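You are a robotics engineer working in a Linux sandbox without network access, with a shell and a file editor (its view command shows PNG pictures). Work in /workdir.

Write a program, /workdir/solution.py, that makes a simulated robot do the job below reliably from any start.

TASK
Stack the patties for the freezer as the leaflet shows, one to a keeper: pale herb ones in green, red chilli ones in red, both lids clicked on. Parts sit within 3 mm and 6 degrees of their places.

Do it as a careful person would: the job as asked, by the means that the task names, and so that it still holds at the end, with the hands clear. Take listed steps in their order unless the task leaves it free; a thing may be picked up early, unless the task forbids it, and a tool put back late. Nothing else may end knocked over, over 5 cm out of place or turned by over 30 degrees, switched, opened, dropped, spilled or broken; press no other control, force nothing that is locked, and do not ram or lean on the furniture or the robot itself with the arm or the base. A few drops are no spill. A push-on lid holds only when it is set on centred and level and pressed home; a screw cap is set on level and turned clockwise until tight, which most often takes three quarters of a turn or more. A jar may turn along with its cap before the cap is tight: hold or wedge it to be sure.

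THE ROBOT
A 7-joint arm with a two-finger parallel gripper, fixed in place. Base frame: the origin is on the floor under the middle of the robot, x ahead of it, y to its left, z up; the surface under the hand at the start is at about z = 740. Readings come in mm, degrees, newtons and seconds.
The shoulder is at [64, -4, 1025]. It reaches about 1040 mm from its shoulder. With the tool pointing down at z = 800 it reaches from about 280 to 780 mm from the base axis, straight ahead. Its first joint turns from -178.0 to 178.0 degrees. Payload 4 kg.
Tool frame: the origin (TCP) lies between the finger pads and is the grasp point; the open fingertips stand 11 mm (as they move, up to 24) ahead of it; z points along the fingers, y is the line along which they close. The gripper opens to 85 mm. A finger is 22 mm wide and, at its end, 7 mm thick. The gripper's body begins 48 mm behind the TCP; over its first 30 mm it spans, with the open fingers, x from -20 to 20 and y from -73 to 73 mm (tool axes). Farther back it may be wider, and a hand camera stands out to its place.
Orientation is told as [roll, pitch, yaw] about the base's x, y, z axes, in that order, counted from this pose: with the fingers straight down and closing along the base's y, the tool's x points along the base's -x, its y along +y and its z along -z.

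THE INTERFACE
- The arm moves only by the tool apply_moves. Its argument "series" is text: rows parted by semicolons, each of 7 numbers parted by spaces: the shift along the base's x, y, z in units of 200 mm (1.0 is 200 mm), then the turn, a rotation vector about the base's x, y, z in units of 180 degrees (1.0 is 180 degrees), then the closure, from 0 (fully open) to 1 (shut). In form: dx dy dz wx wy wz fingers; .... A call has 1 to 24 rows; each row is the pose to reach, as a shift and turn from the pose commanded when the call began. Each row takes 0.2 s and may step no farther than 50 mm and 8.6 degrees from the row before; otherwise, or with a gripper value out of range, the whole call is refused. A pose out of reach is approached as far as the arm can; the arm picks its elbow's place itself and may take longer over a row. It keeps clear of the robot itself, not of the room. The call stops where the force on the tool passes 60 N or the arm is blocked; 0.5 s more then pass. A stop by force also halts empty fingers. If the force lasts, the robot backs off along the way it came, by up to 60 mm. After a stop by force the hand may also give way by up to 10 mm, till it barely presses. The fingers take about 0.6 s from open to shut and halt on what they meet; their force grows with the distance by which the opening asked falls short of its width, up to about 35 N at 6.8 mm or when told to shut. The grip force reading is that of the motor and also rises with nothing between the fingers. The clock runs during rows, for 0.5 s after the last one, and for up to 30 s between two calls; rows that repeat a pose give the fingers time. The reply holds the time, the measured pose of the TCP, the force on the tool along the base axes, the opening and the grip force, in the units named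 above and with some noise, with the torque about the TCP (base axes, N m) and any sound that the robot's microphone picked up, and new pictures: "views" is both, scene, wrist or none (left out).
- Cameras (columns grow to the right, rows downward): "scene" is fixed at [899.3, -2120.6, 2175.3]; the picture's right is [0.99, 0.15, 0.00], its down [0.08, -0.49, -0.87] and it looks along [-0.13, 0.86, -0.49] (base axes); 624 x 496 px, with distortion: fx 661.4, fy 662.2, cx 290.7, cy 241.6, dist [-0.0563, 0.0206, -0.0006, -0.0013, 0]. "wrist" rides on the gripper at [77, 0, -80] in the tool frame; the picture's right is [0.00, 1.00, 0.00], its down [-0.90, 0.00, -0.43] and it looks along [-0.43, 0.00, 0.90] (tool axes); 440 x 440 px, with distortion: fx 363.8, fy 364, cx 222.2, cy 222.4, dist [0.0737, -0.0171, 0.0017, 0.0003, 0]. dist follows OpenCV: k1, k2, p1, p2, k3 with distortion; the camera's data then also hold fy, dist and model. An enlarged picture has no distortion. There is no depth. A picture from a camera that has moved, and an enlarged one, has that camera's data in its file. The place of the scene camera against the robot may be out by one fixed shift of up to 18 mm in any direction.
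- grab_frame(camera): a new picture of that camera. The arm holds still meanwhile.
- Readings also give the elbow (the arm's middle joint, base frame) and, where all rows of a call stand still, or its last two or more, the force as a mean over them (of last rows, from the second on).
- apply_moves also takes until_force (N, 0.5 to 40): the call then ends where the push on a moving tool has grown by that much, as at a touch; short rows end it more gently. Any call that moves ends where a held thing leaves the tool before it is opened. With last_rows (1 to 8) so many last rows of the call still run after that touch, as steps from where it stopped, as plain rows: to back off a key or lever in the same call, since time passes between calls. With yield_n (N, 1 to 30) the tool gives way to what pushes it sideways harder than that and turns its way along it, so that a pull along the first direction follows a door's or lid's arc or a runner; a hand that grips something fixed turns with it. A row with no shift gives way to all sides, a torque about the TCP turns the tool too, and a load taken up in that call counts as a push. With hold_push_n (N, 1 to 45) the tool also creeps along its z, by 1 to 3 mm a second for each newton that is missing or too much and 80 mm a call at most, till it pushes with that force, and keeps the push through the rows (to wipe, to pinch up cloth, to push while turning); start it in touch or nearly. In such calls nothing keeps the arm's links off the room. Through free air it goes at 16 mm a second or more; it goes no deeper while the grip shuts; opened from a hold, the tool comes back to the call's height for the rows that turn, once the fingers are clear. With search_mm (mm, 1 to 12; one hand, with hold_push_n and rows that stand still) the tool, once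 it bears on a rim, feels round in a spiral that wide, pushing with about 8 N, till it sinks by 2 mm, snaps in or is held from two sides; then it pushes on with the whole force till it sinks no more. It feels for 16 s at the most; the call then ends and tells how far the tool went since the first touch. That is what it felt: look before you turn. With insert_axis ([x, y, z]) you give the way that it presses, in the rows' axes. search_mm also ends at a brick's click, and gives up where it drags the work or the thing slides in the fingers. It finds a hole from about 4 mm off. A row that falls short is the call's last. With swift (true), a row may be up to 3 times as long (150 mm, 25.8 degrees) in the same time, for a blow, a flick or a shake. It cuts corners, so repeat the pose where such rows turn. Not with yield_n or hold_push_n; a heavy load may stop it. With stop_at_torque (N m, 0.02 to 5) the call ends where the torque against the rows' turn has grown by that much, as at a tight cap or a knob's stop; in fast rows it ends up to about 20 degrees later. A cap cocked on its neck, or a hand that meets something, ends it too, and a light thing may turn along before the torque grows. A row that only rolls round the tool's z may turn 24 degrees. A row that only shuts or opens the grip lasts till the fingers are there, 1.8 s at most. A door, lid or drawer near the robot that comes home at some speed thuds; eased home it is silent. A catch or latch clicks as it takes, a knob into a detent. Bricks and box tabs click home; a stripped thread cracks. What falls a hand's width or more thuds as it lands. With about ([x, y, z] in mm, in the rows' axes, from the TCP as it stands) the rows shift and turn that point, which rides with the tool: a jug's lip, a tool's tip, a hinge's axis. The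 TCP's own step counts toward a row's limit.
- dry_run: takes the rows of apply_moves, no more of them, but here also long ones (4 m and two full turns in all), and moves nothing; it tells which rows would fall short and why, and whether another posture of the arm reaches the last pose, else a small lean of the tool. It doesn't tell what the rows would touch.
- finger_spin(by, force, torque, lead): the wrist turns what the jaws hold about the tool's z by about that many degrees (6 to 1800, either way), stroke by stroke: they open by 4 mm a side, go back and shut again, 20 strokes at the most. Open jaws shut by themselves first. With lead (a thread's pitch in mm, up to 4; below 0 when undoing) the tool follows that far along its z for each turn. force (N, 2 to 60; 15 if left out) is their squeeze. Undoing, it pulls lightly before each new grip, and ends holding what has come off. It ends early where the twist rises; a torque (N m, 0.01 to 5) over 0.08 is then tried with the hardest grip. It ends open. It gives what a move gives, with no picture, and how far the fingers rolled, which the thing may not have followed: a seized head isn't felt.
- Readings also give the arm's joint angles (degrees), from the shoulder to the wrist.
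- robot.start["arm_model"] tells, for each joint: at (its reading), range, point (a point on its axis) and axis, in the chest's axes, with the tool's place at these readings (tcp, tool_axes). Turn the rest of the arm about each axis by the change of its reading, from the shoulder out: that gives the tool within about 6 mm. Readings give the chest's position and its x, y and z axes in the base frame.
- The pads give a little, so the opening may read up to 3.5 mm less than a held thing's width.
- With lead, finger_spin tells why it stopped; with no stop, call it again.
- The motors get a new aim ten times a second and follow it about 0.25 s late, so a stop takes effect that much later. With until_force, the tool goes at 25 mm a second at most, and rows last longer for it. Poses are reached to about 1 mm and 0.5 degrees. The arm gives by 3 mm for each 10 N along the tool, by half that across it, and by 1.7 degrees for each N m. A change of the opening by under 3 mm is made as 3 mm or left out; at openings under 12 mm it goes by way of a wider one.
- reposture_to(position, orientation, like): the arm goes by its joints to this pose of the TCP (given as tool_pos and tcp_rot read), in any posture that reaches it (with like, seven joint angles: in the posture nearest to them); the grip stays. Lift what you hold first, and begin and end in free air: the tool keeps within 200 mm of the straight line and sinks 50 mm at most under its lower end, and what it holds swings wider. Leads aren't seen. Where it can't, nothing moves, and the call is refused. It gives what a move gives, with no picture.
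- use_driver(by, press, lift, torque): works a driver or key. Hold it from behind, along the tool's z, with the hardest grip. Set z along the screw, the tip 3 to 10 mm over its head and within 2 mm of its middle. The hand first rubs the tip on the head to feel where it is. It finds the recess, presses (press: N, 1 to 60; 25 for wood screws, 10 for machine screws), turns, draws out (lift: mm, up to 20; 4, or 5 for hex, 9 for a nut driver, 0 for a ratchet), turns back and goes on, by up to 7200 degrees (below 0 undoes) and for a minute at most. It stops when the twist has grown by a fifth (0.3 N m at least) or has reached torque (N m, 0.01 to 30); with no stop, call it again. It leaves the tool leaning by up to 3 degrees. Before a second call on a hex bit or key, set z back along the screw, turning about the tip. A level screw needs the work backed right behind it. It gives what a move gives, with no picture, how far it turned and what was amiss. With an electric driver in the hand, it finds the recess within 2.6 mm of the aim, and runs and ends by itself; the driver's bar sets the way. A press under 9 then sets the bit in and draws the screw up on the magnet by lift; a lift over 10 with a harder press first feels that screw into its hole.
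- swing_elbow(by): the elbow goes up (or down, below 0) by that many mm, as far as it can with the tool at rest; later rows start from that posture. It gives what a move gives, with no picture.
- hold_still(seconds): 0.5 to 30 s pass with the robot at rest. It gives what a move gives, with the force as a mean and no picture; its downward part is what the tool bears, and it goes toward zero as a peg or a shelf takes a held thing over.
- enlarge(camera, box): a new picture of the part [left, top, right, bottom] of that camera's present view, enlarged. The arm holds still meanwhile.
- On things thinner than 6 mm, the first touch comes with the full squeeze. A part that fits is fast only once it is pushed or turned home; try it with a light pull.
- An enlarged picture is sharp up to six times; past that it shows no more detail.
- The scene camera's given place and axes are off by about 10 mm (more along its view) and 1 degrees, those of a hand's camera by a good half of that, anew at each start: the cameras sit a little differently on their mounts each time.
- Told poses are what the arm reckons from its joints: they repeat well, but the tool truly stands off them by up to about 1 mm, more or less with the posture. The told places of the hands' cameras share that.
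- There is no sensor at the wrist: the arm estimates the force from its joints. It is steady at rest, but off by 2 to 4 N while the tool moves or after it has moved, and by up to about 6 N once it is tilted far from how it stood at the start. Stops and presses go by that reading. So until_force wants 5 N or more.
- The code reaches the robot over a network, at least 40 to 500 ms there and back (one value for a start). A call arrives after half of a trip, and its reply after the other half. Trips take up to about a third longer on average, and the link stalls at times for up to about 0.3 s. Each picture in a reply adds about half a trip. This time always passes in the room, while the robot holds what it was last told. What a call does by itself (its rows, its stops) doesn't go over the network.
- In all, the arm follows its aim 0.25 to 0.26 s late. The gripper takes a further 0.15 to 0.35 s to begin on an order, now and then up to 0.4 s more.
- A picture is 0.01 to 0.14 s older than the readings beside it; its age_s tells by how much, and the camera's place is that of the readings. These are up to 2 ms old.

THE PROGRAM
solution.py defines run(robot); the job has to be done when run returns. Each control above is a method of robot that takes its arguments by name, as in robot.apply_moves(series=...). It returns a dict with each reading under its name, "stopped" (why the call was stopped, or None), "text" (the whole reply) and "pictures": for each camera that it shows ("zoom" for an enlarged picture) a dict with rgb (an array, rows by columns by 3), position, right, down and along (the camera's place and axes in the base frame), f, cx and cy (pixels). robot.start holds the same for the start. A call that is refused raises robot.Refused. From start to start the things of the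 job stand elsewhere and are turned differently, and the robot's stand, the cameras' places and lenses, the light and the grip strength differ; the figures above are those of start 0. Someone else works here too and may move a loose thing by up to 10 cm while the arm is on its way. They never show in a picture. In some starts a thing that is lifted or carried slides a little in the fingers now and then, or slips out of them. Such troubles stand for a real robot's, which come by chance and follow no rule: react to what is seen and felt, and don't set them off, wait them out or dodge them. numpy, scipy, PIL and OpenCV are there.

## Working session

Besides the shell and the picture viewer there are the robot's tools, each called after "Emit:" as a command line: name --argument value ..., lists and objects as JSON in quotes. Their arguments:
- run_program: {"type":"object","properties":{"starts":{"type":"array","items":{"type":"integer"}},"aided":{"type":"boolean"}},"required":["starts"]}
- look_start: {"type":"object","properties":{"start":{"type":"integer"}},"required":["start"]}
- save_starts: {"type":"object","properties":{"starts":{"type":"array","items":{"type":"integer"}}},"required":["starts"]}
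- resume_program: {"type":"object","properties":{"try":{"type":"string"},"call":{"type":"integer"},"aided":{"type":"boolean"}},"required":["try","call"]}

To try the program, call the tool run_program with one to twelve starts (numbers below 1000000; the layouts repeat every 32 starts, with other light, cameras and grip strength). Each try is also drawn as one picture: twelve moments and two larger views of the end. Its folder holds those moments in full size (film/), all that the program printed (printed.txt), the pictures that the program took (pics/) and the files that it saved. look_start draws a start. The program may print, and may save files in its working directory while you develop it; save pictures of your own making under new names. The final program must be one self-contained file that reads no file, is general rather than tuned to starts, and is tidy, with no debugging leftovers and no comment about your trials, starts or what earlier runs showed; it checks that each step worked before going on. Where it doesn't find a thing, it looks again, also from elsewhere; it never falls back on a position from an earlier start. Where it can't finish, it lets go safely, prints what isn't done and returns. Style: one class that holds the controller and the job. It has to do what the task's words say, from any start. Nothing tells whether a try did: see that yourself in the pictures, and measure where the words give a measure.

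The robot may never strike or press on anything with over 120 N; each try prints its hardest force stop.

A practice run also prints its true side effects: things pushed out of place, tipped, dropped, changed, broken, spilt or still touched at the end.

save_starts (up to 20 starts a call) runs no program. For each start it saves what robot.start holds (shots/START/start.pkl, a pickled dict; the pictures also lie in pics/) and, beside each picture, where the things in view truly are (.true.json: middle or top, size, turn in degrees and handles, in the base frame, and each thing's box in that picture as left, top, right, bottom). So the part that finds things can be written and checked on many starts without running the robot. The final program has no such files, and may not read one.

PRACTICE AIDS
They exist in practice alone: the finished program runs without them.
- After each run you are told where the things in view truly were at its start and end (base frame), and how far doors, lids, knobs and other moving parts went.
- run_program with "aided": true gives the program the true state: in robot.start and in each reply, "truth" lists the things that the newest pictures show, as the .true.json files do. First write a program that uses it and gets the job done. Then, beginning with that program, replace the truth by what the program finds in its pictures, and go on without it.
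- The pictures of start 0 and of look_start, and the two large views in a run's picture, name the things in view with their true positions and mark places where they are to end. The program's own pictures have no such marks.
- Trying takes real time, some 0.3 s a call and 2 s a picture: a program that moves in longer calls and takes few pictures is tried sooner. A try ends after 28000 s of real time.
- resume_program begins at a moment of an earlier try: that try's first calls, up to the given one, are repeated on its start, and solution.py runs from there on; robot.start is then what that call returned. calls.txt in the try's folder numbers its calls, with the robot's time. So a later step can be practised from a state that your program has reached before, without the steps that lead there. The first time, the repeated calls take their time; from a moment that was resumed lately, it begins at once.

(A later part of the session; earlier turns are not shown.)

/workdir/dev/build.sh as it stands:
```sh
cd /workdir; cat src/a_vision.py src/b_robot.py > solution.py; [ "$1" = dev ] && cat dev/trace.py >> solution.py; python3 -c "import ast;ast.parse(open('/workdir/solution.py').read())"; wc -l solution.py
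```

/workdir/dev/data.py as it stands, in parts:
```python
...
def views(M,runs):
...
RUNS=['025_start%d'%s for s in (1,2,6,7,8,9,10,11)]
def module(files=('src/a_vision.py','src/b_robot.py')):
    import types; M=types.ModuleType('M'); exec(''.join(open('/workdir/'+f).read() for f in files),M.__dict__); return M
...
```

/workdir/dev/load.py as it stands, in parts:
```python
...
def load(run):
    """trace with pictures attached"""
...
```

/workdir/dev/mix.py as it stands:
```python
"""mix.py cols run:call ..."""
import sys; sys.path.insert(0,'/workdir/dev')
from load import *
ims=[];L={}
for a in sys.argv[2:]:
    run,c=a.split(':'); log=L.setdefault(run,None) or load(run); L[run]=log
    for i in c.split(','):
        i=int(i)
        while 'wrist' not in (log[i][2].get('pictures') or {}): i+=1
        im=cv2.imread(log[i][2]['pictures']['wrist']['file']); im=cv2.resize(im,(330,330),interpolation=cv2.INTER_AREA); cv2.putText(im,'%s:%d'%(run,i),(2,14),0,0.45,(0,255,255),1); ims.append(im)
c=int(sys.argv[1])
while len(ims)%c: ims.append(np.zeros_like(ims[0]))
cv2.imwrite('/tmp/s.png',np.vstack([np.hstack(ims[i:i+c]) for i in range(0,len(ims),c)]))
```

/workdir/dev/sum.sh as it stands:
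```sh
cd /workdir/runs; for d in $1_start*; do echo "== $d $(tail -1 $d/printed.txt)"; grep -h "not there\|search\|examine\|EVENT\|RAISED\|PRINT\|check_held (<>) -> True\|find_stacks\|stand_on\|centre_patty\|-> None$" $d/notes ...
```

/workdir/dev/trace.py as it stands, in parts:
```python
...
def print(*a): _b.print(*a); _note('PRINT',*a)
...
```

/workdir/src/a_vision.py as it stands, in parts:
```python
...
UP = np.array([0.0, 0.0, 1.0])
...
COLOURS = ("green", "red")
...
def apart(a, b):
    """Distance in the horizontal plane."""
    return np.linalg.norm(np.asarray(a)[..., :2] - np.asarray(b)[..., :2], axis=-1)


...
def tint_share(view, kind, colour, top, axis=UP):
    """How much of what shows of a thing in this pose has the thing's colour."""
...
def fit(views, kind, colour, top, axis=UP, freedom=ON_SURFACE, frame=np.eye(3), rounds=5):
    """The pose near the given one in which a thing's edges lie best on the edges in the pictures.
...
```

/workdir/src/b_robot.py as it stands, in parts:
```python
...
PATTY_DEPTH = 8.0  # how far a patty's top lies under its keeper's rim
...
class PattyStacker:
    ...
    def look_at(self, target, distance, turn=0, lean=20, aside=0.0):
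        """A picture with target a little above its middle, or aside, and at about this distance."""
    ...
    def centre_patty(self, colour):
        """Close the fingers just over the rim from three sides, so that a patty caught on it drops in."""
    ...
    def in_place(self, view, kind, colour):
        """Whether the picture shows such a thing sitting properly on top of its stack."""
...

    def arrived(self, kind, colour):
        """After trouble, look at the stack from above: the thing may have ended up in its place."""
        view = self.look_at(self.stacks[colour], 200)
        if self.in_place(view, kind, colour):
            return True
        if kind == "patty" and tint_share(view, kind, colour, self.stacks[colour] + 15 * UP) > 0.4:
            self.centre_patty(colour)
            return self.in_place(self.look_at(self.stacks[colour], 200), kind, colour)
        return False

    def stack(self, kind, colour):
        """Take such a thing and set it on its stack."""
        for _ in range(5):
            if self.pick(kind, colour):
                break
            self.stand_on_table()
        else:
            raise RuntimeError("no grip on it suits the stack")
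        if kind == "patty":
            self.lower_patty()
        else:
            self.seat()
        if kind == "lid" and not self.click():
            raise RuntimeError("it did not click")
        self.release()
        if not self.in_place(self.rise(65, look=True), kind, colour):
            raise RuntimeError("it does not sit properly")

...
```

```bash
cd /workdir/dev && cat > t28.py <<'E'
# margins of the patty in_place check
from data import *
import warnings; warnings.simplefilter('ignore')
from multiprocessing import Pool
M=module(); globals().update({k:v for k,v in M.__dict__.items() if not k.startswith('__')})
def job(run):
    out=[]; stacks=None
    log=load(run); last={}
    st=None
    for i,(_,_,r) in enumerate(log):
        if 'held' in r: st=r['held']['stacks']
        last[i]=st
    for _,i,r,notes,mk in views(M,[run]):
        for n in notes:
            m=re.match(r'in_place \(<>,patty,(\w+)\) -> (\w+)',n)
            if m:
                c=m[1]; v=mk(); rim=last[i][c]
                edge=fit([v],'rim',c,rim); p=fit([v],'patty',c,edge.top-PATTY_DEPTH*UP)
                out.append((run,i,c,m[2],edge.seen,edge.match,0.68-edge.distance/4000,apart(p.top,edge.top),tint_share(v,'rim',c,edge.top),tint_share(v,'patty',c,p.top)))
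    return out
R=sum(Pool(2).map(job,[d[14:] for a in sys.argv[1:] for d in glob.glob('/workdir/runs/%s_start*'%a)]),[])
for c in COLOURS:
    A=np.array([r[4:] for r in R if r[2]==c]); print(c,len(A)); print(np.round(np.percentile(A,[0,5,50,95,100],axis=0),2))
for r in R:
    if r[3]=='False' or r[5]<r[6]+0.08 or r[7]>3 or r[8]<0.92 or r[9]<0.55: print(r[:4],np.round(r[4:],2))
E
OMP_NUM_THREADS=1 python3 t28.py 026 027 028 033
```

```text
multiprocessing.pool.RemoteTraceback: 
"""
Traceback (most recent call last):
  File "/workdir/dev/data.py", line 7, in views
    log=load(run); h=next(r['held'] for _,_,r in log if 'held' in r)
                     ~~~~^^^^^^^^^^^^^^^^^^^^^^^^^^^^^^^^^^^^^^^^^^^
StopIteration

The above exception was the direct cause of the following exception:

Traceback (most recent call last):
  File "/workdir/dev/t28.py", line 13, in job
    for _,i,r,notes,mk in views(M,[run]):
                          ~~~~~^^^^^^^^^
RuntimeError: generator raised StopIteration
"""

The above exception was the direct cause of the following exception:

Traceback (most recent call last):
  File "/workdir/dev/t28.py", line 21, in <module>
    R=sum(Pool(2).map(job,[d[14:] for a in sys.argv[1:] for d in glob.glob('/workdir/runs/%s_start*'%a)]),[])
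          ~~~~~~~~~~~^^^^^^^^^^^^^^^^^^^^^^^^^^^^^^^^^^^^^^^^^^^^^^^^^^^^^^^^^^^^^^^^^^^^^^^^^^^^^^^^^^^^
RuntimeError: generator raised StopIteration
```

```bash
cd /workdir/dev && sed -i "s/    for _,i,r,notes,mk in views(M,\[run\]):/    if st is None: return out\n    for _,i,r,notes,mk in views(M,[run]):/" t28.py && OMP_NUM_THREADS=1 python3 t28.py 026 027 028 033
```

```text
green 78
[[1.   0.79 0.63 0.17 1.   0.74]
 [1.   0.85 0.63 0.39 1.   0.8 ]
 [1.   0.93 0.63 1.44 1.   0.9 ]
 [1.   0.97 0.64 2.11 1.   0.96]
 [1.   0.98 0.64 2.82 1.   0.99]]
red 79
[[1.   0.79 0.63 0.29 0.96 0.54]
 [1.   0.84 0.63 0.46 1.   0.62]
 [1.   0.93 0.63 1.24 1.   0.79]
 [1.   0.98 0.64 2.18 1.   1.  ]
 [1.   0.99 0.64 6.1  1.   1.  ]]
('027_start3', 220, 'red', 'True') [1.   0.98 0.63 0.88 1.   0.54]
('033_start64', 187, 'red', 'False') [1.   0.94 0.63 6.1  1.   0.88]
('033_start69', 129, 'red', 'True') [1.   0.9  0.63 3.34 1.   0.96]
```

```bash
cd /workdir && python3 - <<'E'
p='src/b_robot.py'; s=open(p).read()
old=s[s.index('    def arrived(self'):s.index('    def stack(self')]
new='''    def arrived(self, kind, colour):
        """After trouble, look at the stack from above: the thing may have ended up in its place."""
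        rim = self.stacks[colour]
        for turn in (0, 40, -40):
            view = self.look_at(rim, 200, turn)
            if self.in_place(view, kind, colour):
                return True
            caught = kind == "patty" and tint_share(view, kind, colour, rim + 15 * UP) > 0.4
            if caught:
                self.centre_patty(colour)
        if caught:
            raise RuntimeError("it is caught in the keeper's mouth")
        return False

'''
open(p,'w').write(s.replace(old,new))
E
cat dev/mkdrop.sh; cat dev/drops.py
```

```text
cd /workdir; sh dev/build.sh dev; sed "s/PLAN_PLACEHOLDER/$1/" dev/drops.py >> solution.py

# ---- development: drop things on purpose to exercise the recovery
import os as _os
_PLAN = PLAN_PLACEHOLDER
_pg = PattyStacker.plan_grasp
def _pg2(self, thing):
    plan = _PLAN.get((thing.colour, self.done[thing.colour]))
    if plan and plan[0] in ('tip', 'at'):
        for turn in (0, 17, -17, 34, -34):
            pose = grasp_pose(thing, turn, plan[1])
            if reachable(*pose) and reachable(pose[0] + 55 * UP, pose[1]) and self.clearance(*pose, 4, grip_for(thing).opening, thing) > 0.8: return turn, plan[1]
        key = (thing.colour, self.done[thing.colour]); _PLAN.pop(key); _note('SKIPPED', key)
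    return _pg(self, thing)
PattyStacker.plan_grasp = _pg2
_pk = PattyStacker.pick
def _pk2(self, kind, colour):
    ok = _pk(self, kind, colour)
    h = self.held; key = (h.colour, self.done[h.colour])
    plan = _PLAN.pop(key, None)
    if plan:
        mode, args = plan[0], plan[1:]
        rim = self.stacks[h.colour]
        if mode == 'rim':      # over the stack, off centre
            off, ang, up = args
            self.travel(*self.carry_pose(rim + off * direction(bearing(rim) + ang) + up * UP, 0))
        elif mode == 'table':  # leaning, from some height where it was picked
            lean, up = args
            self.rise(up)
            axes = attitude(bearing(self.position), lean)
            self.go(self.position, axes)
        elif mode == 'tip':    # turned by the hand and set down so
            keep = globals()['best_lean']; globals()['best_lean'] = lambda axis: (args[1], 0)
            try: self.stand_on_table()
            finally: globals()['best_lean'] = keep
        elif mode == 'at':     # put down far away
            self.travel(*self.carry_pose(polar(args[1], bearing(self.position) + args[2], TABLE + 15), 0))
            self.go(self.position - 13 * UP)
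        if self.held:
            self.opening = min(self.held.grip.width + 14, 85); self.held = None
            self.send([(np.zeros(3), np.zeros(3))] * 4)
        r = self.look()
        _note('DROPPED', key, plan, [(t['name'], t['centre'], t['tilt']) for t in self.reply['truth'] if t['name'] == name(h.kind, h.colour) and (t['tilt'] or apart(t['centre'], self.position) < 90)])
        raise RuntimeError('it slipped out of the fingers')
    return ok
PattyStacker.pick = _pk2
```

```bash
cd /workdir && sh dev/mkdrop.sh "{('green',6):('rim',12,90,15),('red',6):('table',40,70),('red',3):('rim',9,180,12),('green',3):('table',20,60),('red',2):('table',45,60),('green',4):('rim',6,0,14)}"
```

```text
1287 solution.py
```

Emit:
run_program --starts '[68,70,72]' --aided true

```text
start 68: the program ran to its end; ended at 579 s after 207 calls; force stops 0; side effects: none; picture: runs/034_start68/film.png
truly, at the start (base frame, mm): keeper holder middle [591.0, 236.0, 749.0], turned -37.0 degrees; green keeper middle [395.0, 257.0, 758.0], turned 134.0 degrees; herb patty middle [303.0, 534.0, 749.0], turned -57.0 degrees; green keeper middle [316.0, 320.0, 758.0], turned -107.0 degrees; herb patty middle [521.0, 500.0, 755.0], turned -82.0 degrees; green keeper middle [216.0, 484.0, 758.0], turned -65.0 degrees; herb patty middle [449.0, 410.0, 755.0], turned 46.0 degrees; red keeper middle [615.0, 49.0, 758.0], turned 135.0 degrees; chilli patty middle [775.0, 222.0, 749.0], turned 28.0 degrees; red keeper middle [675.0, -13.0, 758.0], turned -154.0 degrees; chilli patty middle [910.0, 162.0, 749.0], turned -172.0 degrees; red keeper middle [793.0, -120.0, 758.0], turned 114.0 degrees; chilli patty middle [635.0, 357.0, 749.0], turned -111.0 degrees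; green lid middle [465.0, 180.0, 752.0], turned -179.0 degrees; red lid middle [537.0, 95.0, 752.0], turned 26.0 degrees
truly, at the end (base frame, mm): keeper holder middle [591.0, 236.0, 749.0], turned -37.0 degrees; green keeper middle [552.0, 274.0, 770.0], turned 127.0 degrees; herb patty middle [303.0, 534.0, 749.0], turned -57.0 degrees; green keeper middle [553.0, 275.0, 800.0], turned -129.0 degrees; herb patty middle [521.0, 500.0, 755.0], turned -82.0 degrees; green keeper middle [216.0, 484.0, 758.0], turned -65.0 degrees; red keeper middle [640.0, 208.0, 770.0], turned 149.0 degrees; chilli patty middle [639.0, 207.0, 770.0], turned 37.0 degrees; red keeper middle [811.0, -42.0, 765.0], turned -73.0 degrees; chilli patty middle [910.0, 162.0, 749.0], turned -172.0 degrees; red keeper middle [793.0, -120.0, 758.0], turned 114.0 degrees; chilli patty middle [635.0, 357.0, 749.0], turned -111.0 degrees; green lid middle [465.0, 180.0, 752.0], turned -179.0 degrees; red lid middle [537.0, 95.0, 752.0], turned 26.0 degrees
red keeper: it slipped out of the fingers
red keeper: the arm fell short of its aim
red keeper: the arm fell short of its aim
red keeper: the arm fell short of its aim
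red keeper: the arm fell short of its aim
red keeper: the arm fell short of its aim
red keeper: the arm fell short of its aim
red keeper: the arm fell short of its aim
red keeper: the arm fell short of its aim
red keeper: the arm fell short of its aim
Stopped: gave up on the red keeper. Not stacked: herb patty, green keeper, herb patty, green lid, red keeper, chilli patty, red keeper, chilli patty, red lid.

start 70: the program ran to its end; ended at 1106 s after 461 calls; force stops 0; side effects: none; picture: runs/034_start70/film.png
truly, at the start (base frame, mm): keeper holder middle [566.0, 326.0, 749.0], turned -46.0 degrees; green keeper middle [368.0, 314.0, 758.0], turned 138.0 degrees; herb patty middle [269.0, 654.0, 749.0], turned -128.0 degrees; green keeper middle [284.0, 349.0, 758.0], turned -140.0 degrees; herb patty middle [467.0, 510.0, 754.0], turned -155.0 degrees; green keeper middle [263.0, 491.0, 758.0], turned -37.0 degrees; herb patty middle [618.0, 448.0, 749.0], turned 137.0 degrees; red keeper middle [732.0, 254.0, 758.0], turned 37.0 degrees; chilli patty middle [790.0, 80.0, 754.0], turned 135.0 degrees; red keeper middle [612.0, 108.0, 758.0], turned 69.0 degrees; chilli patty middle [875.0, 238.0, 749.0], turned 41.0 degrees; red keeper middle [804.0, -116.0, 758.0], turned 71.0 degrees; chilli patty middle [708.0, -28.0, 749.0], turned -138.0 degrees; green lid middle [459.0, 266.0, 752.0], turned -169.0 degrees; red lid middle [663.0, 201.0, 752.0], turned 123.0 degrees
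truly, at the end (base frame, mm): keeper holder middle [566.0, 326.0, 749.0], turned -46.0 degrees; green keeper middle [534.0, 371.0, 770.0], turned 131.0 degrees; green keeper middle [534.0, 371.0, 800.0], turned -160.0 degrees; green keeper middle [533.0, 371.0, 830.0], turned -66.0 degrees; red keeper middle [611.0, 292.0, 770.0], turned 45.0 degrees; red keeper middle [610.0, 292.0, 800.0], turned 131.0 degrees; red keeper middle [610.0, 292.0, 830.0], turned 107.0 degrees; green lid middle [533.0, 371.0, 854.0], turned -15.0 degrees; red lid middle [610.0, 292.0, 854.0], turned -176.0 degrees
chilli patty: it does not sit properly
red keeper: it slipped out of the fingers
red keeper: the arm fell short of its aim
red keeper: it is no longer held properly
herb patty: it slipped out of the fingers
chilli patty: it slipped out of the fingers
green keeper: it slipped out of the fingers
green lid: it slipped out of the fingers
red lid: it slipped out of the fingers
Both stacks are filled and closed.

start 72: the program ran to its end; ended at 1135 s after 542 calls; force stops 0; side effects: none; picture: runs/034_start72/film.png
truly, at the start (base frame, mm): keeper holder middle [593.0, 288.0, 749.0], turned -51.0 degrees; green keeper middle [378.0, 257.0, 758.0], turned 128.0 degrees; herb patty middle [391.0, 551.0, 754.0], turned 160.0 degrees; green keeper middle [328.0, 335.0, 758.0], turned -121.0 degrees; herb patty middle [548.0, 473.0, 749.0], turned -151.0 degrees; green keeper middle [203.0, 408.0, 758.0], turned -35.0 degrees; herb patty middle [257.0, 463.0, 749.0], turned 45.0 degrees; red keeper middle [627.0, 20.0, 758.0], turned 41.0 degrees; chilli patty middle [500.0, 76.0, 749.0], turned 168.0 degrees; red keeper middle [664.0, -111.0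, 758.0], turned -42.0 degrees; chilli patty middle [919.0, 147.0, 749.0], turned 35.0 degrees; red keeper middle [715.0, -41.0, 758.0], turned 131.0 degrees; chilli patty middle [927.0, 38.0, 749.0], turned 99.0 degrees; green lid middle [475.0, 221.0, 752.0], turned 86.0 degrees; red lid middle [582.0, 131.0, 752.0], turned -133.0 degrees
truly, at the end (base frame, mm): keeper holder middle [593.0, 288.0, 749.0], turned -51.0 degrees; green keeper middle [564.0, 336.0, 770.0], turned 122.0 degrees; green keeper middle [564.0, 337.0, 800.0], turned -140.0 degrees; green keeper middle [563.0, 337.0, 830.0], turned -69.0 degrees; red keeper middle [634.0, 251.0, 770.0], turned 58.0 degrees; red keeper middle [635.0, 250.0, 800.0], turned -6.0 degrees; red keeper middle [636.0, 250.0, 830.0], turned 141.0 degrees; green lid middle [563.0, 337.0, 854.0], turned 114.0 degrees; red lid middle [636.0, 250.0, 854.0], turned -121.0 degrees
red keeper: it is no longer held properly
red keeper: it slipped out of the fingers
herb patty: it slipped out of the fingers
chilli patty: it slipped out of the fingers
green keeper: it slipped out of the fingers
herb patty: it is no longer held properly
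green lid: it slipped out of the fingers
green lid: it did not click
red lid: it slipped out of the fingers
Both stacks are filled and closed.
```

```bash
cd /workdir && sh dev/sum.sh 034 230 45 | grep -v "not there"; cat dev/short.py
```

```text
== 034_start68 Stopped: gave up on the red keeper. Not stacked: herb patty, green keeper, herb patty, green lid, red keeper, chilli patty, red keeper, chilli patty, red lid.
 113 t  265 EVENT None ['heard: thud'] [672.1, -12.3, 859.7] [1.8, 0.5, 0.2]
 114 t  266 PRINT red keeper: it slipped out of the fingers
 121 t  290 search ('keeper', 'red') calls 1 <red keeper [791.1, -120.2, 776.0] tilt0 m0.87 s1.00> <red keeper [810.3, -40.2, 776.0] tilt0 m0.67 s1.00>
 124 t  301 pick RAISED RuntimeError('the arm fell short of its aim')
 124 t  301 PRINT red keeper: the arm fell short of its aim
 131 t  325 search ('keeper', 'red') calls 1 <red keeper [790.7, -119.7, 776.0] tilt0 m0.87 s1.00> <red keeper [808.9, -43.2, 776.0] tilt0 m0.71 s1.00>
 134 t  335 pick RAISED RuntimeError('the arm fell short of its aim')
 134 t  335 PRINT red keeper: the arm fell short of its aim
 141 t  359 search ('keeper', 'red') calls 1 <red keeper [790.8, -119.6, 776.0] tilt0 m0.87 s1.00> <red keeper [809.0, -43.0, 776.0] tilt0 m0.70 s1.00>
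 144 t  369 pick RAISED RuntimeError('the arm fell short of its aim')
 144 t  369 PRINT red keeper: the arm fell short of its aim
 151 t  392 search ('keeper', 'red') calls 1 <red keeper [790.9, -119.6, 776.0] tilt0 m0.87 s1.00> <red keeper [809.1, -42.8, 776.0] tilt0 m0.75 s1.00>
 154 t  402 pick RAISED RuntimeError('the arm fell short of its aim')
 154 t  402 PRINT red keeper: the arm fell short of its aim
 161 t  426 search ('keeper', 'red') calls 1 <red keeper [790.8, -119.6, 776.0] tilt0 m0.87 s1.00> <red keeper [808.9, -42.9, 776.0] tilt0 m0.77 s1.00>
 164 t  436 pick RAISED RuntimeError('the arm fell short of its aim')
 164 t  436 PRINT red keeper: the arm fell short of its aim
 171 t  460 search ('keeper', 'red') calls 1 <red keeper [790.6, -119.6, 776.0] tilt0 m0.87 s1.00> <red keeper [808.9, -43.1, 776.0] tilt0 m0.71 s1.00>
 174 t  470 pick RAISED RuntimeError('the arm fell short of its aim')
 174 t  470 PRINT red keeper: the arm fell short of its aim
 181 t  493 search ('keeper', 'red') calls 1 <red keeper [790.6, -119.7, 776.0] tilt0 m0.87 s1.00> <red keeper [808.9, -43.1, 776.0] tilt0 m0.74 s1.00>
 184 t  504 pick RAISED RuntimeError('the arm fell short of its aim')
 184 t  504 PRINT red keeper: the arm fell short of its aim
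 191 t  527 search ('keeper', 'red') calls 1 <red keeper [790.6, -119.3, 776.0] tilt0 m0.87 s1.00> <red keeper [808.9, -42.7, 776.0] tilt0 m0.74 s1.00>
 194 t  537 pick RAISED RuntimeError('the arm fell short of its aim')
 194 t  537 PRINT red keeper: the arm fell short of its aim
 201 t  561 search ('keeper', 'red') calls 1 <red keeper [790.6, -119.8, 776.0] tilt0 m0.87 s1.00> <red keeper [808.8, -43.1, 776.0] tilt0 m0.74 s1.00>
 204 t  571 pick RAISED RuntimeError('the arm fell short of its aim')
 204 t  571 PRINT red keeper: the arm fell short of its aim
 204 t  571 add RAISED RuntimeError('gave up on the red keeper')
 204 t  571 PRINT Stopped: gave up on the red keeper. Not stacked: herb patty, green keeper, herb patty, green lid, red keeper, chilli patty, red keeper, chilli patty, red lid.
== 034_start70 Both stacks are filled and closed.
  80 t  194 PRINT chilli patty: it does not sit properly
 103 t  249 search ('keeper', 'red') calls 1 <red keeper [804.9, -116.4, 776.0] tilt0 m0.86 s1.00> <red keeper [610.1, 42.4, 776.0] tilt0 m0.85 s1.00>
 115 t  275 PRINT red keeper: it slipped out of the fingers
 122 t  299 search ('keeper', 'red') calls 1 <red keeper [804.9, -116.4, 776.0] tilt0 m0.86 s1.00> <red keeper [714.9, 37.6, 776.0] tilt0 m0.75 s1.00>
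 127 t  319 pick RAISED RuntimeError('the arm fell short of its aim')
 127 t  319 PRINT red keeper: the arm fell short of its aim
 139 t  363 examine ([715.6, 12.4, 1025.8],keeper,red) <red keeper [716.1, 37.5, 769.0] tilt0 m0.80 s1.00>
 139 t  363 search ('keeper', 'red') calls 6 <red keeper [716.1, 37.5, 769.0] tilt0 m0.80 s1.00> <red keeper [804.8, -116.0, 776.0] tilt0 m0.90 s1.00>
 153 t  397 check_held RAISED RuntimeError('it is no longer held properly')
 153 t  397 seat RAISED RuntimeError('it is no longer held properly')
 153 t  397 PRINT red keeper: it is no longer held properly
 159 t  410 stand_on_table () -> None 
 167 t  442 examine ([537.8, 143.0, 769.4],keeper,red) <red keeper [539.5, 143.3, 739.3] tilt180 m0.76 s1.00>
 167 t  442 search ('keeper', 'red') calls 5 <red keeper [539.5, 143.3, 739.3] tilt180 m0.76 s1.00> <red keeper [804.8, -116.0, 776.0] tilt0 m0.90 s1.00>
 182 t  490 stand_on_table () -> None 
 187 t  509 examine ([532.3, 143.7, 774.6],keeper,red) <red keeper [559.3, 132.4, 769.5] tilt90 m0.92 s1.00>err [1.1, -0.1, -0.4] tilt 90/90
 187 t  509 search ('keeper', 'red') calls 5 <red keeper [559.3, 132.4, 769.5] tilt90 m0.92 s1.00> <red keeper [804.8, -116.0, 776.0] tilt0 m0.90 s1.00>
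 202 t  552 stand_on_table () -> None 
 203 t  555 search ('keeper', 'red') calls 1 <red keeper [585.4, 118.7, 776.0] tilt0 m1.00 s1.00> <red keeper [804.8, -116.0, 776.0] tilt0 m0.90 s1.00>
 232 t  613 PRINT herb patty: it slipped out of the fingers
 239 t  634 search ('patty', 'green') calls 1 <green patty [268.8, 655.1, 759.0] tilt0 m1.00 s1.00> <green patty [481.5, 532.8, 765.0] tilt0 m1.00 s1.00>
 268 t  692 PRINT chilli patty: it slipped out of the fingers
 283 t  728 PRINT green keeper: it slipped out of the fingers
 330 t  836 EVENT stopped in row 1: the held thing left the tool; the commanded pose is now the measured one [] [709.4, -27.7, 768.0] [0.0, 0.7, -0.4]
 382 t  922 PRINT green lid: it slipped out of the fingers
 393 t  959 examine ([526.2, 380.1, 897.1],lid,green) <green lid [529.4, 368.4, 869.7] tilt16 m0.84 s1.00>err [0.2, 0.7, -0.8] tilt 16/15
 393 t  959 search ('lid', 'green') calls 5 <green lid [529.4, 368.4, 869.7] tilt16 m0.84 s1.00>
 428 t 1037 EVENT None ['heard: thud'] [664.0, 201.6, 870.1] [-0.8, -0.3, -0.9]
 429 t 1038 PRINT red lid: it slipped out of the fingers
 436 t 1060 search ('lid', 'red') calls 1 <red lid [673.3, 204.8, 764.0] tilt0 m0.82 s1.00>
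== 034_start72 Both stacks are filled and closed.
  38 t  108 check_held RAISED RuntimeError('it is no longer held properly')
  38 t  108 pick RAISED RuntimeError('it is no longer held properly')
  38 t  108 PRINT red keeper: it is no longer held properly
  40 t  111 stand_on_table RAISED RuntimeError('the arm fell short of its aim')
  49 t  136 search ('keeper', 'red') calls 1 <red keeper [715.0, -41.1, 776.0] tilt0 m1.00 s1.00> <red keeper [607.8, 18.7, 776.0] tilt0 m1.00 s1.00> <red keeper [664.0, -111.2, 776.0] tilt0 m0.92 s1.00>
 127 t  282 PRINT red keeper: it slipped out of the fingers
 134 t  305 search ('keeper', 'red') calls 1 <red keeper [663.7, -111.0, 776.0] tilt0 m0.92 s1.00> <red keeper [839.8, -49.0, 776.0] tilt0 m0.83 s1.00>
 167 t  365 PRINT herb patty: it slipped out of the fingers
 174 t  386 search ('patty', 'green') calls 1 <green patty [256.4, 462.2, 759.0] tilt0 m1.00 s1.00> <green patty [401.1, 566.1, 764.0] tilt0 m1.00 s1.00>
 203 t  440 PRINT chilli patty: it slipped out of the fingers
 220 t  477 PRINT green keeper: it slipped out of the fingers
 232 t  514 examine ([839.8, -49.0, 776.0],keeper,red) <red keeper [842.0, -49.1, 739.9] tilt179 m0.83 s1.00>err [-0.2, -0.3, -0.1] tilt 179/180
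 232 t  514 search ('keeper', 'red') calls 6 <red keeper [842.0, -49.1, 739.9] tilt179 m0.83 s1.00>
 239 t  542 examine ([842.0, -49.1, 739.9],keeper,red) <red keeper [841.9, -49.2, 739.7] tilt179 m0.84 s1.00>err [-0.2, -0.4, -0.3] tilt 179/180
 239 t  542 search ('keeper', 'red') calls 6 <red keeper [841.9, -49.2, 739.7] tilt179 m0.84 s1.00>
 254 t  592 stand_on_table () -> None 
 259 t  610 examine ([584.0, -16.9, 780.6],keeper,red) <red keeper [559.3, -19.0, 769.4] tilt90 m0.95 s1.00>err [-0.7, -0.4, -0.7] tilt 90/90
 259 t  610 search ('keeper', 'red') calls 5 <red keeper [559.3, -19.0, 769.4] tilt90 m0.95 s1.00>
 274 t  646 stand_on_table () -> None 
 275 t  649 search ('keeper', 'red') calls 1 <red keeper [588.7, -19.1, 776.0] tilt0 m1.00 s1.00>
 337 t  748 check_held RAISED RuntimeError('it is no longer held properly')
 337 t  748 PRINT herb patty: it is no longer held properly
 343 t  759 stand_on_table () -> None 
 347 t  773 search ('patty', 'green') calls 1 <green patty [365.2, 339.5, 759.0] tilt0 m1.00 s1.00>
 429 t  905 PRINT green lid: it slipped out of the fingers
 440 t  941 examine ([557.4, 345.0, 897.7],lid,green) <green lid [562.2, 336.0, 870.5] tilt9 m0.82 s1.00>err [-0.7, -0.2, 1.7] tilt 9/11
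 440 t  941 search ('lid', 'green') calls 5 <green lid [562.2, 336.0, 870.5] tilt9 m0.82 s1.00>
 468 t  987 PRINT green lid: it did not click
 474 t  999 stand_on_table () -> None 
 478 t 1012 search ('lid', 'green') calls 1 <green lid [483.9, 212.1, 764.0] tilt0 m0.82 s1.00>
 510 t 1070 EVENT None ['heard: thud'] [581.7, 131.0, 870.4] [1.5, -0.5, -0.5]
 511 t 1072 PRINT red lid: it slipped out of the fingers
 518 t 1093 search ('lid', 'red') calls 1 <red lid [592.5, 132.0, 764.0] tilt0 m0.77 s1.00>
import pickle,sys
for run in sys.argv[1:]:
    L=pickle.load(open('/workdir/runs/%s/trace.pkl'%run,'rb')); n=0
    for i,(k,kw,r) in enumerate(L):
        m=[l[:170] for l in r.get('text','').split('\n') if 'out of reach' in l] if i else []
        if m and n<4:
            n+=1
            p=L[i-1][2]; print(run,i,'from',p['tool_pos'],p['tcp_rot'],[round(j) for j in p['joint angles']]); print('   to',r['tool_pos'],r['tcp_rot'],[round(j) for j in r['joint angles']],r['elbow'],m)
```

```bash
cd /workdir/dev && python3 short.py 034_start68 034_start70 034_start72; grep -h DROPPED ../runs/034_start*/notes.txt | cut -c1-230; awk '$1>=114 && $1<=126' ../runs/034_start68/notes.txt | cut -c1-200;  awk '$1>=28 && $1<=56' ../runs/034_start72/notes.txt | cut -c1-200
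```

```text
034_start68 124 from [807.0, -44.1, 826.6] [-0.1, 12.1, -149.4] [-7, 67, -2, 34, -5, 69, 38]
   to [805.6, -43.7, 969.5] [0.2, 12.3, -149.4] [-6, 70, -1, 2, -6, 98, 35] [451.0, -50.0, 1172.0] ['out of reach, approached as far as the arm can: row 4 (row 4: joint 4 at its end (1 is at the shoulder); short by 20.0 mm and 0.0 degrees)']
034_start68 134 from [806.1, -43.5, 826.9] [0.2, 11.8, -149.1] [-8, 67, -6, 34, -1, 69, 37]
   to [805.1, -43.6, 969.2] [0.4, 12.1, -149.0] [-6, 70, -6, 1, -1, 99, 36] [452.1, -49.0, 1169.1] ['out of reach, approached as far as the arm can: row 4 (row 4: joint 4 at its end (1 is at the shoulder); short by 20.0 mm and 0.0 degrees)']
034_start68 144 from [805.8, -44.2, 826.7] [-0.1, 12.0, -149.2] [-8, 67, -6, 34, -2, 69, 38]
   to [805.0, -44.1, 968.8] [0.1, 12.3, -149.1] [-7, 70, -5, 2, -3, 98, 36] [451.0, -51.1, 1173.2] ['out of reach, approached as far as the arm can: row 4 (row 4: joint 4 at its end (1 is at the shoulder); short by 21.0 mm and 0.0 degrees)']
034_start68 154 from [806.1, -43.8, 826.3] [0.2, 11.7, -149.2] [-8, 67, -7, 34, -1, 70, 37]
   to [805.0, -43.5, 968.7] [0.4, 12.1, -149.5] [-6, 69, -6, 3, -1, 98, 35] [450.0, -49.2, 1174.9] ['out of reach, approached as far as the arm can: row 4 (row 4: joint 4 at its end (1 is at the shoulder); short by 21.0 mm and 0.0 degrees)']
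034_start70 127 from [665.8, 35.3, 1038.5] [-0.1, 20.1, -176.8] [9, 27, 9, 76, -6, 57, 4]
   to [715.6, 12.4, 1025.8] [0.2, -4.7, 114.2] [0, 64, 19, 3, -24, 116, -66] [437.0, -8.9, 1210.9] ['out of reach, approached as far as the arm can: row 18 (row 18: joint 4, 6 at its end (1 is at the shoulder); short by 11.0 mm and 1.0 degrees)']
 114 t  266 DROPPED ('red', 2) ('table', 45, 60) [('red keeper', [811.0, -42.0, 765.0], 166)]
 115 t  275 DROPPED ('red', 2) ('table', 45, 60) []
 232 t  613 DROPPED ('green', 3) ('table', 20, 60) [('herb patty', [480.0, 532.0, 755.0], 0)]
 268 t  692 DROPPED ('red', 3) ('rim', 9, 180, 12) [('chilli patty', [609.0, 292.0, 801.0], 0), ('chilli patty', [611.0, 293.0, 770.0], 0)]
 283 t  728 DROPPED ('green', 4) ('rim', 6, 0, 14) [('green keeper', [534.0, 371.0, 770.0], 0), ('green keeper', [533.0, 372.0, 800.0], 0), ('green keeper', [534.0, 373.0, 833.0], 10)]
 382 t  922 DROPPED ('green', 6) ('rim', 12, 90, 15) [('green lid', [529.0, 371.0, 859.0], 15)]
 429 t 1038 DROPPED ('red', 6) ('table', 40, 70) [('red lid', [672.0, 204.0, 752.0], 0)]
 127 t  282 DROPPED ('red', 2) ('table', 45, 60) [('red keeper', [664.0, -111.0, 758.0], 0), ('red keeper', [842.0, -49.0, 758.0], 180)]
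 167 t  365 DROPPED ('green', 3) ('table', 20, 60) [('herb patty', [401.0, 567.0, 754.0], 0)]
 203 t  440 DROPPED ('red', 3) ('rim', 9, 180, 12) [('chilli patty', [635.0, 250.0, 770.0], 0), ('chilli patty', [633.0, 248.0, 801.0], 0)]
 220 t  477 DROPPED ('green', 4) ('rim', 6, 0, 14) [('green keeper', [564.0, 336.0, 770.0], 0), ('green keeper', [565.0, 336.0, 800.0], 0), ('green keeper', [566.0, 337.0, 833.0], 9)]
 429 t  905 DROPPED ('green', 6) ('rim', 12, 90, 15) [('green lid', [563.0, 338.0, 857.0], 11)]
 511 t 1072 DROPPED ('red', 6) ('table', 40, 70) [('red lid', [593.0, 132.0, 752.0], 0)]
 114 t  266 DROPPED ('red', 2) ('table', 45, 60) [('red keeper', [811.0, -42.0, 765.0], 166)]
 114 t  266 PRINT red keeper: it slipped out of the fingers
 117 t  274 UNWIND [671.9, -12.6, 1120.3] [-7, 13, -6, 95, 2, 27, -2] [0, 12, 1, 80, 0, 89, 0] [145.1, -6.0, 1437.1]
 117 t  274 clear_hand () -> None 
 118 t  278 in_place (<>,keeper,red) -> False 
 119 t  282 in_place (<>,keeper,red) -> False 
 120 t  286 in_place (<>,keeper,red) -> False 
 120 t  286 arrived (keeper,red) -> False 
 121 t  290 search ('keeper', 'red') calls 1 <red keeper [791.1, -120.2, 776.0] tilt0 m0.87 s1.00> <red keeper [810.3, -40.2, 776.0] tilt0 m0.67 s1.00>
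 122 t  294 plan_grasp (<red keeper [808.8, -42.7, 776.0] tilt0 m0.70 s1.00>) -> (34,12) 
 124 t  301 pick RAISED RuntimeError('the arm fell short of its aim')
 124 t  301 PRINT red keeper: the arm fell short of its aim
  28 t   88 check_held (<>) -> False w60.1 f17.4 err [-0.5, -0.3, 0.1] tilt 0/0
  28 t   88 seat () -> None depth -5.9
  30 t   91 in_place (<>,keeper,green) -> True 
  30 t   91 add (keeper,green) -> None elbow [351.9, 141.0, 1293.0] joints [27, 51, -14, 66, 12, 64, -8]
  31 t   95 plan_grasp (<red keeper [626.6, 19.8, 776.0] tilt0 m1.00 s1.00>) -> (0,0) 
  35 t  104 approach <red keeper [627.0, 19.5, 776.0] tilt0 m1.00 s1.00> err [-0.0, -0.5, 0.0] tilt 0/0
  38 t  108 check_held RAISED RuntimeError('it is no longer held properly')
  38 t  108 pick RAISED RuntimeError('it is no longer held properly')
  38 t  108 PRINT red keeper: it is no longer held properly
  40 t  111 stand_on_table RAISED RuntimeError('the arm fell short of its aim')
  44 t  119 UNWIND [607.8, 18.4, 1113.1] [-1, 35, -7, 46, 4, 100, -2] [1, 12, -1, 80, 0, 89, 0] [146.1, -3.9, 1437.1]
  44 t  119 clear_hand () -> None 
  46 t  124 in_place (<>,keeper,red) -> False 
  47 t  127 in_place (<>,keeper,red) -> False 
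  48 t  131 in_place (<>,keeper,red) -> False 
  48 t  131 arrived (keeper,red) -> False 
  49 t  136 search ('keeper', 'red') calls 1 <red keeper [715.0, -41.1, 776.0] tilt0 m1.00 s1.00> <red keeper [607.8, 18.7, 776.0] tilt0 m1.00 s1.00> <red keeper [664.0, -111.2, 776.0] tilt0 m0.92 s1.
  50 t  139 plan_grasp (<red keeper [608.0, 18.8, 776.0] tilt0 m1.00 s1.00>) -> (0,0) 
  54 t  147 approach <red keeper [608.3, 18.5, 776.0] tilt0 m1.00 s1.00> err [0.3, -0.5, -0.0] tilt 0/0
```

```bash
cd /workdir/dev && OMP_NUM_THREADS=1 python3 mix.py 4 034_start72:33,34,37,38,41,335,336,337 034_start70:78,80,82,84
```

```text
(no output)
```

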